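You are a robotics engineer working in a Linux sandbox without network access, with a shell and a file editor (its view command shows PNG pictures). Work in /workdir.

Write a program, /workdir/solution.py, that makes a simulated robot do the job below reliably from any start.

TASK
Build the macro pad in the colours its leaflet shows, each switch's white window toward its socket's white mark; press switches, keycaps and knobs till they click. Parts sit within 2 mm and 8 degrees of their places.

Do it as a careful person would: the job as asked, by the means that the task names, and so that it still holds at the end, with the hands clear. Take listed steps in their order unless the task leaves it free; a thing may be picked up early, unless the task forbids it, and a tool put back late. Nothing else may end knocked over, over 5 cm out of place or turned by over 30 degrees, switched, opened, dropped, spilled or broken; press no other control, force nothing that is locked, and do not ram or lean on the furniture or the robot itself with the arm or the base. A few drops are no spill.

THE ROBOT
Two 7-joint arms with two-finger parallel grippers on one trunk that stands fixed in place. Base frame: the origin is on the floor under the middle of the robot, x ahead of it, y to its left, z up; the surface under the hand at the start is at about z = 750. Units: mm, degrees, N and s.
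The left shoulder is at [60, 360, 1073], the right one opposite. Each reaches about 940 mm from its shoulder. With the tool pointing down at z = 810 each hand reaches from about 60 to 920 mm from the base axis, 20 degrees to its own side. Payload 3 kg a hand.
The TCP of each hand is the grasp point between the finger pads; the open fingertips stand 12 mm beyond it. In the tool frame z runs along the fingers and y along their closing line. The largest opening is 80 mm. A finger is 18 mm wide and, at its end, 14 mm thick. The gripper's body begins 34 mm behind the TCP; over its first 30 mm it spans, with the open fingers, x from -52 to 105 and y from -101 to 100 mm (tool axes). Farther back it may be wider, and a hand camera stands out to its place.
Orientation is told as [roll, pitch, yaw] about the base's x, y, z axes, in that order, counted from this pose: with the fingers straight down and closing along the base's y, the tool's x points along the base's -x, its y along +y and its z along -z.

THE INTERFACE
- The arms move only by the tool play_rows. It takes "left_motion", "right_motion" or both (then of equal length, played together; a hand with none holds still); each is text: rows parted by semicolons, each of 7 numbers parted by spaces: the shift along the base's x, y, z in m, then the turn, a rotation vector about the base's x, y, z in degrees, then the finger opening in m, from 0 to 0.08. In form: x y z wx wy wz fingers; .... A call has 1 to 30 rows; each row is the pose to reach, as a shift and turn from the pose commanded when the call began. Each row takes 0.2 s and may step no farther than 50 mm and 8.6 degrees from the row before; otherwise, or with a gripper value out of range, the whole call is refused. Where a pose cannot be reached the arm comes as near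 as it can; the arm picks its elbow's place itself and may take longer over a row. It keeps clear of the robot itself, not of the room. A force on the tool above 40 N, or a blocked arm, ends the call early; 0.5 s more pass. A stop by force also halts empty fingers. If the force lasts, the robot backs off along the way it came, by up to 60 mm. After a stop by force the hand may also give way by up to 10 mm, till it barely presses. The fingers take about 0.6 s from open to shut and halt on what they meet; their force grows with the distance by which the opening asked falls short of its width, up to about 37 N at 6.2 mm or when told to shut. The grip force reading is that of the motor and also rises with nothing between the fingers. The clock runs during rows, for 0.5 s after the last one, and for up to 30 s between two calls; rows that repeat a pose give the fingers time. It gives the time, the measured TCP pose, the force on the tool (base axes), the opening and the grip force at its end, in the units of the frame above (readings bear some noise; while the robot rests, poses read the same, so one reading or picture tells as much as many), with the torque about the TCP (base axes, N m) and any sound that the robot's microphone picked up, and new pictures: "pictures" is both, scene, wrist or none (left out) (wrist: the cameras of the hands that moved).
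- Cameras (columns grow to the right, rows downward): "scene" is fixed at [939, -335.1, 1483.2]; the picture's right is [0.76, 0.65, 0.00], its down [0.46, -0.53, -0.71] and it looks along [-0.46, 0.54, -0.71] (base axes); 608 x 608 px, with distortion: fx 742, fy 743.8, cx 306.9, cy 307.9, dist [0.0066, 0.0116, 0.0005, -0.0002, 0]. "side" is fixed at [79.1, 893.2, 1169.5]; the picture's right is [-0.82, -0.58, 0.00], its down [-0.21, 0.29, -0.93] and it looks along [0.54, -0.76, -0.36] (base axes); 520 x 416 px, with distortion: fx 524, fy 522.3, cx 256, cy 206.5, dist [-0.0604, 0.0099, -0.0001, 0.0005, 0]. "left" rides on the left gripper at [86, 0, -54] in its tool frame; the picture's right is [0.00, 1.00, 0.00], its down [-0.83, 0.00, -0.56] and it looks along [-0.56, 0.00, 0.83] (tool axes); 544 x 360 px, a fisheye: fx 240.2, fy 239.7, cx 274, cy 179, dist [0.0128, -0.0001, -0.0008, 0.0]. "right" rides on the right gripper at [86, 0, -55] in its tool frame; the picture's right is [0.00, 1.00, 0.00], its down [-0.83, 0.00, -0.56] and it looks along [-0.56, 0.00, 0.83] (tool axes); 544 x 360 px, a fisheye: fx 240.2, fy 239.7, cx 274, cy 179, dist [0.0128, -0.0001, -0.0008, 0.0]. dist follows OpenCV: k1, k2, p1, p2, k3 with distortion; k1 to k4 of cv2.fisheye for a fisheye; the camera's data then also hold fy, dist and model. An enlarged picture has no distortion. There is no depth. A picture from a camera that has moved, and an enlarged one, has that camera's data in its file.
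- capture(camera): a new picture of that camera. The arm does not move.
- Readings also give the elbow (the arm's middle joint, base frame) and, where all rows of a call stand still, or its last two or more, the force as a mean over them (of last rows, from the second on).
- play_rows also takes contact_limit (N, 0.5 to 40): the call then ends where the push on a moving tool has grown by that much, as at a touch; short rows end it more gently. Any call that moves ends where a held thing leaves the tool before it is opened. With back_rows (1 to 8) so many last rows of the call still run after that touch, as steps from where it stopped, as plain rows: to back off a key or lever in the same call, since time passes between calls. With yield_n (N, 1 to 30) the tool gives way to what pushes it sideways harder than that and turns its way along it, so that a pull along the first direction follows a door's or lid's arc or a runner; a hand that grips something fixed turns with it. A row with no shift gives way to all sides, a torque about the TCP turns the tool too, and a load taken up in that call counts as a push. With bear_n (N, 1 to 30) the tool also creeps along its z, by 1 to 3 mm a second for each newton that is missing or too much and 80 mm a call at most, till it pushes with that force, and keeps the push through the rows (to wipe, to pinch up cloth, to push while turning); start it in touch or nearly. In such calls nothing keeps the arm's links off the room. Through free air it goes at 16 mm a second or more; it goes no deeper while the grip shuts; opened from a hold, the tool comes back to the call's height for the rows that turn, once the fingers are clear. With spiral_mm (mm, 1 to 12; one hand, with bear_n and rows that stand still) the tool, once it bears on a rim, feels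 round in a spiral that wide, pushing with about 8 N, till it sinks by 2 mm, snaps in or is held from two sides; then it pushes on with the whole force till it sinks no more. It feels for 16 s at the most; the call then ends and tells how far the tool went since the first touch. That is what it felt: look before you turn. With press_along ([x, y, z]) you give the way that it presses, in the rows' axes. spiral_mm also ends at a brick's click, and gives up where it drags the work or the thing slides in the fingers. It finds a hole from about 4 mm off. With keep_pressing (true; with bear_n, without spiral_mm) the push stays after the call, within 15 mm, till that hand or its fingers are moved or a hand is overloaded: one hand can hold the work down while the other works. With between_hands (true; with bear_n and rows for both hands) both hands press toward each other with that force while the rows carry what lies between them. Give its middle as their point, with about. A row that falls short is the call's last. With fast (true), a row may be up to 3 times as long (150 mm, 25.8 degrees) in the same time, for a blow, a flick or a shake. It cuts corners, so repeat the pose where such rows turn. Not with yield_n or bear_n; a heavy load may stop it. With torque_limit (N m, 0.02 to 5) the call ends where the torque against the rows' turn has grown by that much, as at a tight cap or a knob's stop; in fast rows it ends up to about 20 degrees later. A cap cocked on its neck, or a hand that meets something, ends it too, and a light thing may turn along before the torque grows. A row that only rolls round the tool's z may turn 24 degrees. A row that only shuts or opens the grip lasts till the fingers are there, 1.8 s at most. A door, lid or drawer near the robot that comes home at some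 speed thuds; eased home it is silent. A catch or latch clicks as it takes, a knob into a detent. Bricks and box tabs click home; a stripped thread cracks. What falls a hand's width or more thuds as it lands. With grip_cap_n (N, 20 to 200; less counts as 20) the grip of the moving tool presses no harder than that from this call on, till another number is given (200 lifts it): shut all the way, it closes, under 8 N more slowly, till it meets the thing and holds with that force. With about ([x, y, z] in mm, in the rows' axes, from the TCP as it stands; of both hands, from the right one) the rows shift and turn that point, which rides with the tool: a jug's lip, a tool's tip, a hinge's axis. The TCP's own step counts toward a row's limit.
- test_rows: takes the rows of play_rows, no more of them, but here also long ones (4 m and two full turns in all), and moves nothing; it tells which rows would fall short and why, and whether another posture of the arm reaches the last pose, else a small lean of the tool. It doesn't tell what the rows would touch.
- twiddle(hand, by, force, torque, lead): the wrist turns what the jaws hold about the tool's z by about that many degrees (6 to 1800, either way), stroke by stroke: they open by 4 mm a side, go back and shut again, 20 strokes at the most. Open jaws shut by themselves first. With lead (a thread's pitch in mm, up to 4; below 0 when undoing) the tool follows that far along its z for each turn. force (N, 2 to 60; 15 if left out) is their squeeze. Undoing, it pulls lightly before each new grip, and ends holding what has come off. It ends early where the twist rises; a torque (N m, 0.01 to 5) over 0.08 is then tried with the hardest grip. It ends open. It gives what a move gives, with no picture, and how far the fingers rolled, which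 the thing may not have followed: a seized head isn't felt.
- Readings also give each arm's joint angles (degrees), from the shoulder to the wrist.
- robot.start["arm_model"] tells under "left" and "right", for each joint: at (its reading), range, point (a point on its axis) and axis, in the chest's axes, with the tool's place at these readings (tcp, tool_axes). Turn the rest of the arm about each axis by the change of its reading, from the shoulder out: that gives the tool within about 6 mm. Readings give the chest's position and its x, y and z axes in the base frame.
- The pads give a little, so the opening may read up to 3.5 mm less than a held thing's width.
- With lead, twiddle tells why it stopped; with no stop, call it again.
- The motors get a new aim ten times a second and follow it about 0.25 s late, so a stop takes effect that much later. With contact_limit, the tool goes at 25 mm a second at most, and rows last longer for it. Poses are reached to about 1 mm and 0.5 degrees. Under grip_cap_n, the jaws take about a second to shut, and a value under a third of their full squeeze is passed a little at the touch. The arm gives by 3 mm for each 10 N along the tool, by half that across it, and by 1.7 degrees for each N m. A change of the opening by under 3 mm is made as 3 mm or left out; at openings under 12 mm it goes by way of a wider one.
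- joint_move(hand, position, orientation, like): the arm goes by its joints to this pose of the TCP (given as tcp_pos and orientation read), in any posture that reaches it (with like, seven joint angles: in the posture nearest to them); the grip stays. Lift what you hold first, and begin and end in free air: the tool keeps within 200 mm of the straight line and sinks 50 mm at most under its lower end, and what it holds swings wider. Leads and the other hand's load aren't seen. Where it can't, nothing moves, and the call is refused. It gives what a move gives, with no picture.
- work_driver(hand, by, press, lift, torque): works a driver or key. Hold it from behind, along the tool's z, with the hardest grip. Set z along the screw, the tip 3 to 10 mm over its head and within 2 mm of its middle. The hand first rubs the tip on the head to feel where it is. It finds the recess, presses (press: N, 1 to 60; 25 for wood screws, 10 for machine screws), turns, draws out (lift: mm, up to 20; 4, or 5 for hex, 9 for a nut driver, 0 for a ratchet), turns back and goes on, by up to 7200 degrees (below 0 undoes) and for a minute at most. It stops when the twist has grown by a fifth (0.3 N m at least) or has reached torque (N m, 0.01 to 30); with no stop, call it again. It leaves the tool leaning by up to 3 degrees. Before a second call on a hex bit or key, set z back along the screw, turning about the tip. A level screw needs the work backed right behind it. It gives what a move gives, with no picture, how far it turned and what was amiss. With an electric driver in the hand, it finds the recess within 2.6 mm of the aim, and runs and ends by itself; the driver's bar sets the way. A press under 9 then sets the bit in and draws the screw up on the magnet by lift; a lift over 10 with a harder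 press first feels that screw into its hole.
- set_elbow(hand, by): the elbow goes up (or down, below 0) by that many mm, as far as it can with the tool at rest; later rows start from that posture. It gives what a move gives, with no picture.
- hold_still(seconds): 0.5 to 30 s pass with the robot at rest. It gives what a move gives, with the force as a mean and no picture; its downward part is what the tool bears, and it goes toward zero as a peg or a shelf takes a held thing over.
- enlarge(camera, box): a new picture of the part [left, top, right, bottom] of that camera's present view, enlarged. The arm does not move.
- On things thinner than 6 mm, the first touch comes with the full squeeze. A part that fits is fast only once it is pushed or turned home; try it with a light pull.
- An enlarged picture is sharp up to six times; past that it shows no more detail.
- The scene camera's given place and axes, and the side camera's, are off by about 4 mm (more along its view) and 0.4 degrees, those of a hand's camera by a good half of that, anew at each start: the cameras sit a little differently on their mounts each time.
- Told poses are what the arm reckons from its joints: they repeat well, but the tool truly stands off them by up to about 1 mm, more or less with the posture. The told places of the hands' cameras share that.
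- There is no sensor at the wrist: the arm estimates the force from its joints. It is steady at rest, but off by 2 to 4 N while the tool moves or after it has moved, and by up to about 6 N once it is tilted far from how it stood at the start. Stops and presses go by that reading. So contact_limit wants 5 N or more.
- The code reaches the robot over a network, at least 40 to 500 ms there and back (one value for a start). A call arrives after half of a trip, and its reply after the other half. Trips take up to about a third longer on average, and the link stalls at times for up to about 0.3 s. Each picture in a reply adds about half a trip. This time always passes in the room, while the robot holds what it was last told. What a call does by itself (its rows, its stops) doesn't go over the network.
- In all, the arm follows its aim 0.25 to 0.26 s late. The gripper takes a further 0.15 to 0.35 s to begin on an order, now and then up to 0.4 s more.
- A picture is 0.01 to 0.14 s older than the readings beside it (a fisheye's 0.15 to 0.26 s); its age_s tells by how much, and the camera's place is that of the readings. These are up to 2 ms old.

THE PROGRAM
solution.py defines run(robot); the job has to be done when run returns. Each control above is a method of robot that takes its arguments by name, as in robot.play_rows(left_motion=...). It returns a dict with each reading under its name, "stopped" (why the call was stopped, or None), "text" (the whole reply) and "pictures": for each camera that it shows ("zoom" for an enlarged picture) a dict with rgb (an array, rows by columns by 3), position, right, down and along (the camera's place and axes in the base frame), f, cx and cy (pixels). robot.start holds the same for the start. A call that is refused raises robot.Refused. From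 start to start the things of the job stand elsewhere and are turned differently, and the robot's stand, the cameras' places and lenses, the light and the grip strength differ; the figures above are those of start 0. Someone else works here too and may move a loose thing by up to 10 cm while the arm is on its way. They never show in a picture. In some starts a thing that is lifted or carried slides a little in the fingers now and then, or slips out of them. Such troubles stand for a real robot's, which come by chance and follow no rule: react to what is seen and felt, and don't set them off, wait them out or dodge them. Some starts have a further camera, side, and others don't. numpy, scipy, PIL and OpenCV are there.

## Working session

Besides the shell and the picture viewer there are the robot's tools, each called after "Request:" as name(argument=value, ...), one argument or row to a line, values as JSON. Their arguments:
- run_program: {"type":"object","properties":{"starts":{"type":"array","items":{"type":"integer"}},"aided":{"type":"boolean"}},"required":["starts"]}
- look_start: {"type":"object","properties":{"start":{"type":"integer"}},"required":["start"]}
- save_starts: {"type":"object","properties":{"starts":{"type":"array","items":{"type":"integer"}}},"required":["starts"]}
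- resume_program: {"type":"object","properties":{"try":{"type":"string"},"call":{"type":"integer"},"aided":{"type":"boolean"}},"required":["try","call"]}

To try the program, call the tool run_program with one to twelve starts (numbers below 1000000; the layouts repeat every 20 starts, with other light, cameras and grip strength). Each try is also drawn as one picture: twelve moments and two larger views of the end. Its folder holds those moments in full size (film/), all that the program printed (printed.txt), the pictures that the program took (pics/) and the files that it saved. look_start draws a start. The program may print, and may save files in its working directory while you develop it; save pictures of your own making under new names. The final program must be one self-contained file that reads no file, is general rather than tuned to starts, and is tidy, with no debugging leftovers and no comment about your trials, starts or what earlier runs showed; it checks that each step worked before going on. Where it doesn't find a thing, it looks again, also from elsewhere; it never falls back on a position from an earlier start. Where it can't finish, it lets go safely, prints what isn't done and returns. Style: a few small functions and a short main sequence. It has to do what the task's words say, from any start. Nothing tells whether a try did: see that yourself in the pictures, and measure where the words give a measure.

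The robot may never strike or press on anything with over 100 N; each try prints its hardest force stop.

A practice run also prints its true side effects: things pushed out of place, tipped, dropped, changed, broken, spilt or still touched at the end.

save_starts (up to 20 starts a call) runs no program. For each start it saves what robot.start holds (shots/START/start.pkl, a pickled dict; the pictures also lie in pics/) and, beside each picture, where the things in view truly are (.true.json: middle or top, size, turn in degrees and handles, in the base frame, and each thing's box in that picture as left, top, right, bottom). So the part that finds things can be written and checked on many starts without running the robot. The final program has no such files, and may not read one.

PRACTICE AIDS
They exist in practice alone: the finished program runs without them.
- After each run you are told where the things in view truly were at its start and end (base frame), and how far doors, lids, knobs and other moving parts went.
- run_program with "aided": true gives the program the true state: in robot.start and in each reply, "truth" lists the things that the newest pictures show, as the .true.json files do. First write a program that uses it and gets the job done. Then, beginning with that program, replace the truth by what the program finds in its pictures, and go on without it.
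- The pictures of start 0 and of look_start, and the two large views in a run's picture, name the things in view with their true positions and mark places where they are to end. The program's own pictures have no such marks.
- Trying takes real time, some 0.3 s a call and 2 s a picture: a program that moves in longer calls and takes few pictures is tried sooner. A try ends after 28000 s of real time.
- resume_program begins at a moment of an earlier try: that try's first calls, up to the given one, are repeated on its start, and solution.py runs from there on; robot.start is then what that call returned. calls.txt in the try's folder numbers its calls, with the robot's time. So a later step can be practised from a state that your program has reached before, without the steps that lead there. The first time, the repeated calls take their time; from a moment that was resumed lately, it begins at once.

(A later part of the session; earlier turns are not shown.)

```bash
cd /workdir/dev && cat build.py; cat src/x_lose.py 2>/dev/null || cat x_lose.py; cat resume.py; cat t_relief.py | head -60; cat t_mid.py | head -60; ls /workdir /workdir/dev | head -120
```

```text
import glob,sys,re
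files=sorted(glob.glob('/workdir/dev/src/*.py'))
if 'final' in sys.argv:
    text=''.join(open(f).read() for f in files if not f.endswith('z_debug.py'))
    text=''.join(l for l in text.splitlines(True) if not l.rstrip().endswith('#D'))
else: text=''.join(open(f).read() for f in files+['/workdir/dev/'+a for a in sys.argv[1:]])
compile(text,'s','exec'); open('/workdir/solution.py','w').write(text); print(len(text.splitlines()),'lines')

_done, _insert, _install, _turn_up, _P = set(), insert, install, turn_up, dict(switch=.4, keycap=.35, knob=.7)
_R = []
def insert(b, h, part, held):
    if not _R: _R.append(np.random.default_rng(int(abs(b.pad.frame[0, 3] * 1000)) % 9973))
    R = _R[0]
    if (part.kind.name, part.spot) in _done or (_done.add((part.kind.name, part.spot)), R.random())[1] > _P[part.kind.name]: return _insert(b, h, part, held)
    h.rise(); target = raised(seat_pose(b, h, part, held), 44 - part.kind.seat)
    shift = target[:3, 3] - h.aim[:3, 3]; n = int(np.linalg.norm(shift) / 25) + 2; k = R.integers(1, n + 1)
    turn = np.clip(wrap(yaw_of(target) - yaw_of(h.aim), h.twist(target) - h.twist(h.aim)), -7 * n, 7 * n)
    rows = [[*(min(i / n, 1) * shift / 1000), 0, 0, min(i / n, 1) * turn, 0 if i < k - 1 else 0.03] for i in range(1, min(k + 3, n + 3))]
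    start = h.pose; h.reply = h.robot.play_rows(**{h.name + "_motion": "; ".join(" ".join("%.5f" % v for v in r) for r in rows)}); h.aim = h.pose
    h.move(opening=0, rest=3); way = (h.pose - start)[:2, 3]; h.parted_at = h.pose[:2, 3] - way * min(30 / (np.linalg.norm(way) + 1), 1); note("LOSE", part.colour, part.kind.name, h.pose[:3, 3])
    return False
def turn_up(b, h, part, point):
    try: return _turn_up(b, h, part, point)
    finally: note("TRUTH", [(t["name"][:12], t["centre"], t.get("tilt"), t["yaw"]) for t in _T[0] or [] if part.colour in t["name"] and part.kind.name in t["name"] and np.linalg.norm(np.array(t["centre"][:2]) - point[:2]) < 40])
def install(b, part):
    if part.kind is KEYCAP and not any(p.spot == part.spot for p in b.pad.parts): return
    try: _install(b, part)
    except Stuck as e: note("FAILED", e); print("FAILED", e)
import sys,pickle,glob,os,numpy as np
np.set_printoptions(precision=8,floatmode="maxprec")
d='/workdir/runs/'+sys.argv[1]; n=max(k for k in (int(f[-7:-4]) if f[-8]=='s' else int(f[-8:-4]) for f in glob.glob(d+'/s[0-9]*.pkl')) if k<=int(sys.argv[2])); S=pickle.load(open(d+'/s%03d.pkl'%n,'rb'))
count=int(sys.argv[3])
open('x_resume.py','w').write("""
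from numpy import array, float32
_S = %r
def _run(robot):
    b = Bench(robot); K = dict(switch=SWITCH, keycap=KEYCAP, knob=KNOB); P = lambda L: [Part(K[k], c, s) for k, c, s in L]
    b.pad.frame, b.pad.parts, b.sheet, b.free_spot, b.last_spot = _S["frame"], P(_S["done"]), _S["sheet"], _S["free"], _S["last"]; _ALL[:] = P(_S["all"])
    b.ready = [getattr(b, n) for n in _S["ready"]]
    for h in (b.left, b.right): h.correction, h.white, h.opening, h.aim = _S["hands"][h.name]
    try:
        for part in P(_S["todo"])[:%d]: install(b, part); print("done", part.colour, part.kind.name)
    except Stuck as e: print("STUCK", e)
    final_look(b); b.left.park(); b.right.park()
""" % (S,count))
os.system('python build.py x_resume.py '+' '.join(sys.argv[4:])); print('resume at call',n,S['todo'][0])
import sys,glob,re,pickle,cv2,numpy as np
exec(open('src/a_head.py').read()+open('src/b_see.py').read())
def load(run,n):
    d=pickle.load(open('/workdir/runs/%s/v%03d.pkl'%(run,n),'rb')); v=View.__new__(View)
    v.rgb=cv2.imdecode(d['rgb'],1)[...,::-1].astype(np.float32); v.focal,v.centre,v.told,v.pose,v.blocks=d['focal'],d['centre'],d['told'],d['pose'],d['blocks']; return v
def three(run,n):
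    ns=sorted(int(re.findall(r'v(\d+)',f.split('/')[-1])[0]) for f in glob.glob('/workdir/runs/%s/v*.pkl'%run)); return [load(run,k) for k in [x for x in ns if x<=n][-3:]]
if __name__=='__main__':
  out=[]
  for a in sys.argv[1:]:
    run,n=a.split(':'); run='025_start'+run; V=three(run,int(n)); found=pickle.load(open('/workdir/runs/%s/f%03d_lying.pkl'%(run,int(n)),'rb')); m=apply(found,(0,0,4))
    hs=np.arange(750,800,2); S=[]
    for h in hs:
        L=[v.flat(pose((*m[:2],h)),36) for v in V]
        G=np.array([np.concatenate(log_slopes(p),axis=2)*s[...,None] for p,_,s in L])
        strength=cv2.GaussianBlur((G.mean(0)**2).sum(2),None,1.5); spread=cv2.GaussianBlur(G.var(0).sum(2),None,1.5)
        S.append(strength/(spread+0.0006)*(np.linalg.norm(G,axis=3).min(0)>0.05))
    S=np.array(S); H=np.where(S.max(0)>4,hs[S.argmax(0)],750.)
    pic=V[0].flat(pose((*m[:2],781)),36)[0]
    a=cv2.resize(np.uint8(np.clip(pic*1.3,0,255))[...,::-1],None,fx=2.2,fy=2.2); b=cv2.resize(cv2.applyColorMap(np.uint8((H-750)*5),cv2.COLORMAP_JET),None,fx=2.2,fy=2.2,interpolation=0)
    out.append(np.hstack([a,b]))
  out+=[out[0]*0]*(-len(out)%4); cv2.imwrite('m.png',np.vstack([np.hstack(out[i:i+4]) for i in range(0,len(out),4)]))
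from t_relief import *
import time
rng=np.random.default_rng(0)
K=dict(sw=SWITCH,ke=KEYCAP,kn=KNOB)
cases="1:216:red:sw:530,231,758 1:1345:green:ke:523,12,759 1:2612:silver:kn:549,18,758 1:862:blue:sw:591,139,758 3:391:teal:ke:541,-1,755 4:641:white:ke:605,105,755 5:1515:white:ke:600,73,779 1:1694:black:ke:532,69,787 4:2734:purple:ke:521,221,781 11:68:red:sw:458,212,781 10:605:gold:kn:512,-67,783 1:48:red:sw:520,161,780 1:109:red:sw:529,91,780 1:791:blue:sw:511,303,794 5:598:red:sw:607,175,782 7:588:black:ke:506,45,755 1:1426:green:ke:523,12,759 1:259:red:sw:530,231,758".split()
for c in cases:
    run,n,col,k,t=c.split(':'); t=np.array(eval(t),float); V=three('025_start'+run,int(n)); part=Part(K[k],col,None)
    eye=t+(*rng.uniform(-130,130,2),330); p=t+(*rng.normal(0,2,2),0); at=lambda h: eye+(p-eye)*(h-eye[2])/(p[2]-eye[2])
    t0=time.time(); m=middle_of(V,np.full(3,170.),part,[at(h) for h in range(755,798,4)]); f,q=lying_pose(V,part.kind,m); t1=time.time()
    R=[lying_pose(V,part.kind,at(h)) for h in (757,780,790)]; g,r=best_of(R)
    print(c[:20].ljust(20),'mid',(m-t).round(),'fit',(part.kind.middle(f)-t).round(),'q%.2f'%q,'%.0fs'%(t1-t0),'| 3h',(part.kind.middle(g)-t).round(),['%.2f'%x[1] for x in R],flush=True)
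/workdir:
dev
pics
runs
shots
solution.py
start0

/workdir/dev:
CAL.pkl
M.py
ba.py
base.py
build.py
cal_0_left.pkl
cal_0_right.pkl
cal_4_left.pkl
cal_4_right.pkl
cols.pkl
core.py
data.py
drops.pkl
epi.py
layouts.py
lg.sh
m.png
m2.png
mont.py
pic.py
rec.py
resume.py
scenes0.png
scenes1.png
shapes.py
src
src_v2_backup
src_v3_backup
src_v4_backup
stats.py
survey.py
survey.txt
t_blob.py
t_cal.py
t_clear.py
t_col.py
t_col2.py
t_f1.py
t_f2.py
t_f3.py
t_f4.py
t_f5.py
t_f6.py
t_fallen.py
t_find.py
t_leaf.py
t_lock.py
t_mid.py
t_mont_drop.py
t_out.py
t_relief.py
t_shape.py
t_show.py
t_twist.py
tools.py
track.py
vv.py
vw.py
x_deaf.py
x_drag.py
x_drop.py
x_lose.py
x_press.py
x_resume.py
x_servo.py
x_spiral.py
```

View /workdir/start0/pics/000_scene.png

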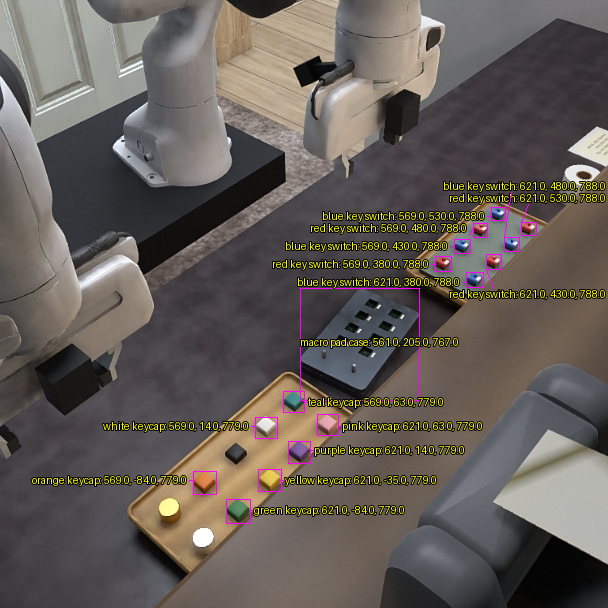

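```bash
cd /workdir/dev && ls ../runs | tail -12; ls ../runs/026_start204 | head; cat ../runs/026_start204/printed.txt | head; cat epi.py | head -40; cat lg.sh; cat stats.py | head -40; cat vv.py
```

```text
023_start102
024_start102
025_start1
025_start10
025_start11
025_start3
025_start4
025_start5
025_start7
025_start8
026_start201
026_start204
calls.txt
film
film.png
pics
printed.txt
solution.py
Not finished: the red switch could not be picked up. Still to fit: red switch, blue switch, blue switch, blue switch, blue switch, white keycap, yellow keycap, orange keycap, pink keycap, green keycap, teal keycap, purple keycap, black keycap, gold knob, silver knob.
import sys,re,glob,subprocess
# epi.py RUN width : one line per part that was lost
for d in sorted(glob.glob('/workdir/runs/%s_start*'%sys.argv[1]),key=lambda d:int(d.split('start')[1])):
    name=d.split('/')[-1]
    L=subprocess.run([sys.executable,'/workdir/dev/rec.py',name,'0','99999','100000'],capture_output=True,text=True).stdout.split('\n')
    L=[l for l in L if l.strip()]
    for i,l in enumerate(L):
        if l.rstrip().endswith(('LOSE','DROP')) and i+1<len(L):
            nxt=re.sub(r'!#\d+ stopped in row \d+ \(\w+ hand\)? ?','!',L[i+1]); nxt=re.sub(r'(BLOCKED|MISSED)',lambda m:m.group(1)[0],nxt)
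            ok='CLICK' in nxt and len(nxt)<int(sys.argv[3])
            if not ok: print(name[9:],'OK' if 'CLICK' in nxt else '??',nxt[:int(sys.argv[2])])
#!/bin/bash
awk -v a=$2 -v b=$3 '{n=substr($1,2)+0} n>=a&&n<=b' /workdir/runs/$1/log.txt | sed -E "s/\['stopped in row ([0-9]+).*as much as was asked.*/TOUCHED \1/; s/\['heard: snap.*/SNAP/; s/\{'contact_limit': ([0-9]+)\}/lim\1/; s/ t[0-9]+ / /; s/    \././; s/([0-9]\.[0-9])0\b/\1/g" | cut -c1-${4:-150}
import sys,glob,re,numpy as np
np.set_printoptions(suppress=True,linewidth=250,precision=2)
num=lambda s:[float(x) for x in re.findall(r'-?\d+\.?\d*',s)]
Q={}
for d in sorted(glob.glob('/workdir/runs/%s_start*'%sys.argv[1]),key=lambda d:int(d.split('start')[1])):
    ev=[];F={'switch':[],'keycap':[],'knob':[]};kind=None;last=None
    for l in open(d+'/log.txt'):
        n,w=l.split()[0],l.split()[1]
        if w=='=====':
            kind=l.split()[3]; name=l.split()[2]+kind[:2]
            if l.split(None,1)[1]==last: ev.append(n+' AGAIN '+name)
            last=l.split(None,1)[1]
        elif w=='PRESS':
            if 'True' in l: F[kind].append(int(l.split()[3])); Q.setdefault('pressz '+kind,[]).append(float(l.split()[-1]))
            elif l.split()[3]=='36': ev.append(n+' NOCLICK '+name+l.split()[-1])
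        elif w=='in':
            v=num(l.split('hand')[1]); Q.setdefault('inhand q '+kind,[]).append(v[6])
            if abs(v[2])>1.3 or abs(v[4])>2 or abs(v[0])>.6: ev.append('%s slide %s x%.1f z%.1f p%.1f q%.2f'%(n,name,v[0],v[2],v[4],v[6]))
        elif w=='TOUCH':
            v=num(l.split(kind)[1]); Q.setdefault('touch '+kind,[]).append(v[0])
            if v[0]>=2.3 or v[0]<-1: ev.append('%s touch %s %.1f (%.1f %.1f)'%(n,name,v[0],v[1],v[2]))
        elif w=='SITS': v=num(l.split(kind)[1]); Q.setdefault('sits z '+kind,[]).append(v[2]); Q.setdefault('sits q '+kind,[]).append(v[6])
        elif w in('rough','fine','track','find_pad'):
            v=num(l.split(w)[1]); Q.setdefault(w+' q '+str(kind),[]).append(v[6])
            if w=='fine' and v[6]>.62: Q.setdefault('fine z '+kind,[]).append(v[2])
            if v[6]<(.6 if kind=='knob' else .68): ev.append('%s %s %s %.2f'%(n,w,name if kind else '',v[6]))
        elif w.isupper() or w[0].isupper(): ev.append(l.strip()[:90])
        elif w=='.' and ('stopped' in l and 'as much as was asked' not in l or 'out of reach' in l or 'heard' in l and 'snap' not in l): ev.append(n+' '+l[l.index("['"):].strip()[:90])
    A=sum(F.values(),[]); print(d.split('/')[-1],'clicks',len(A),{f:A.count(f) for f in set(A)},'calls',n); 
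    if ev: print('    ','; '.join(ev)[:int(sys.argv[2]) if len(sys.argv)>2 else 900])
for k in sorted(Q): print(k,len(Q[k]),np.percentile(Q[k],[0,5,50,95,100]))
import sys,pickle,cv2,numpy as np,glob,re
# vv.py size RUN:n ... -> m.png ; takes the stored view at or before call n
S=int(sys.argv[1]); ims=[]
for a in sys.argv[2:]:
    run,n=a.split(':'); ns=[int(re.findall(r'v(\d+)',f.split('/')[-1])[0]) for f in glob.glob('/workdir/runs/%s/v*.pkl'%run)]; k=max(x for x in ns if x<=int(n))
    im=cv2.imdecode(pickle.load(open('/workdir/runs/%s/v%03d.pkl'%(run,k),'rb'))['rgb'],1); s=S/max(im.shape[:2])
    im=cv2.resize(im,None,fx=s,fy=s,interpolation=cv2.INTER_AREA); c=np.zeros((S,S,3),np.uint8); c[:im.shape[0],:im.shape[1]]=im[:S,:S]; cv2.putText(c,'%s:%d'%(run[9:],k),(5,15),0,.5,(0,255,255)); ims.append(c)
k=min(max(1,1300//S),len(ims)); ims+=[ims[0]*0]*(-len(ims)%k)
cv2.imwrite('/workdir/dev/m.png',np.vstack([np.hstack(ims[i:i+k]) for i in range(0,len(ims),k)]))
```

View /workdir/runs/026_start204/film.png

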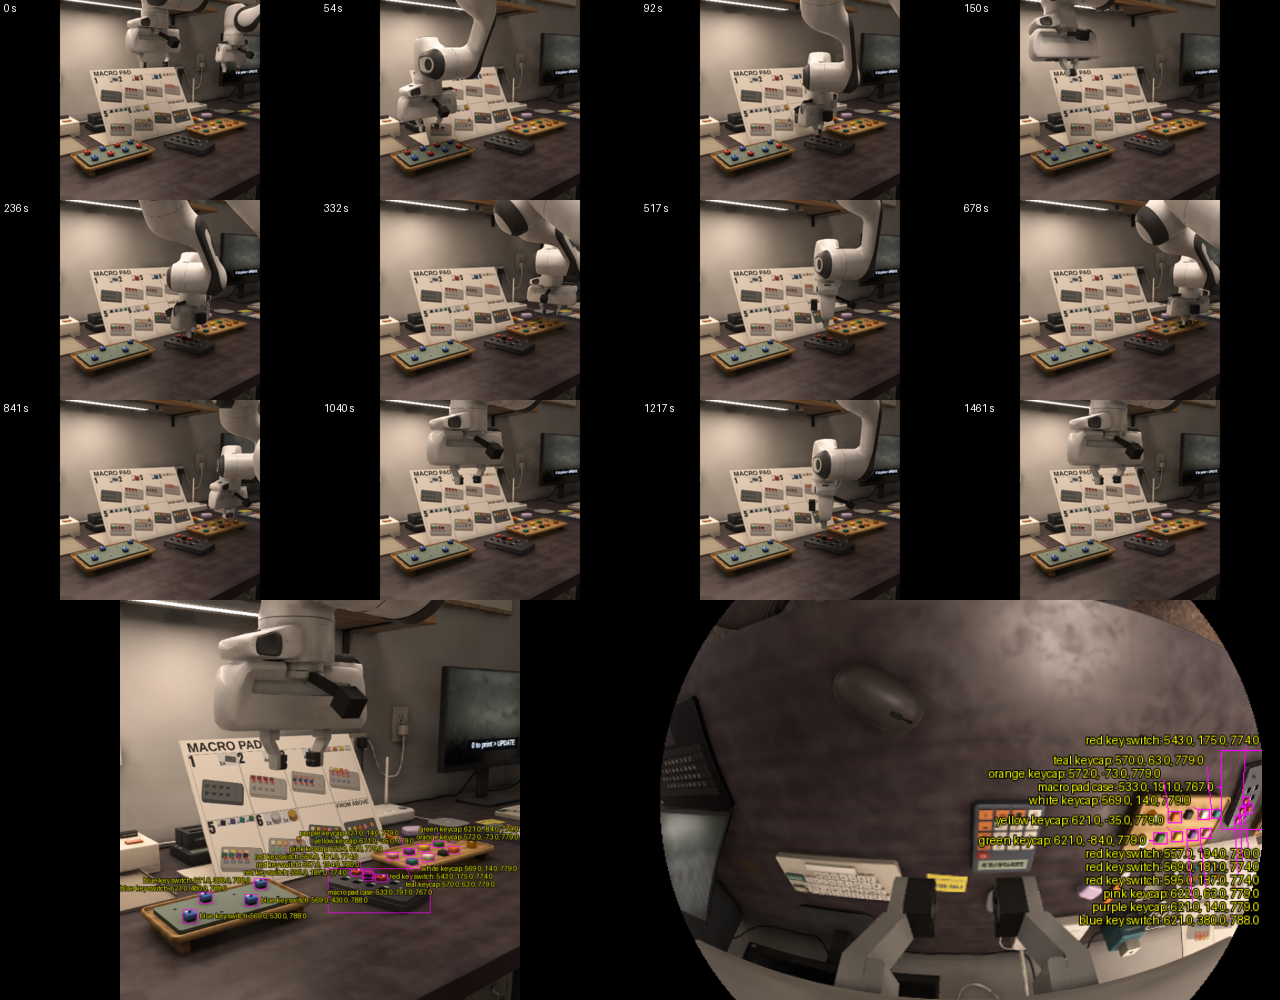

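```bash
cd /workdir/dev && wc -l ../runs/026_start204/calls.txt; sed -n '150,200p' ../runs/026_start204/calls.txt | cut -c1-110 | head -10; ls ../runs/026_start204/pics | wc -l; cat rec.py
```

```text
734 ../runs/026_start204/calls.txt
150 278.0 s enlarge
151 279.9 s play_rows
152 280.2 s enlarge
153 283.4 s play_rows
154 283.8 s enlarge
155 288.2 s play_rows
156 288.5 s enlarge
157 295.1 s play_rows
158 295.4 s enlarge
159 298.7 s play_rows
388
import sys,re
# rec.py RUN from to : condensed recovery log
a,b=int(sys.argv[2]),int(sys.argv[3]); out=[]
num=lambda s:[float(x) for x in re.findall(r'-?\d+\.?\d*',s)]
for l in open('/workdir/runs/%s/log.txt'%sys.argv[1]):
    w=l.split(); n=int(w[0][1:])
    if not a<=n<=b: continue
    k=w[1]; v=num(l.split(None,2)[2]) if len(w)>2 else []
    if k=='=====': out.append('\n#%d = %s%s'%(n,w[2],w[3][:2]))
    elif k=='LOSE' or k=='DROP': out.append(k)
    elif k=='sightings': out.append('s'+w[3][0]+str(len(re.findall(r'\(',l))))
    elif k in('rough','fine'): out.append('%s%d(%d,%d,%d)'%(k[0],100*v[6],*v[:3]))
    elif k=='LYING': out.append('#%d L%d(%d,%d,%d)t%d'%(n,100*v[6],*v[:3],v[7]))
    elif k=='TURN': out.append('TURN p%d>%d'%(v[4],v[6]))
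    elif k=='TRUTH': out.append('T'+''.join('(%d,%d,%d)t%d'%tuple(num(x)[:4]) for x in re.findall(r"\[\d[^)]*\)",l)))
    elif k in('BLOCKED','MISSED'): out.append('%s%.1f'%(k,v[0]))
    elif k in("FAILED","REFUSED"): out.append(k+("".join(x[0] for x in w[2:]) if k=="REFUSED" else ""))
    elif k=='TOUCH': out.append('t%.1f'%v[0])
    elif k=='PRESS' and 'True' in l: out.append('CLICK')
    elif k=='SITS': out.append('SITS%.1f,%d'%(v[2],100*v[6]))
    elif k=='find_pad' and v[6]<.7: out.append('pad%d'%(100*v[6]))
    elif k=='.' and ('stopped' in l and 'as much as was asked' not in l or 'out of reach' in l or 'heard' in l and 'snap' not in l): out.append('!#%d %s'%(n,l[l.index("['")+2:].strip()[:28]))
txt=' '.join(out).split('\n')
for t in txt:
    if not re.fullmatch(r'#\d+ = \w+ st\d r\d+\S+ f\d+\S+ t-?[\d.]+ CLICK ?',t): print(t[:int(sys.argv[4]) if len(sys.argv)>4 else 700])
```

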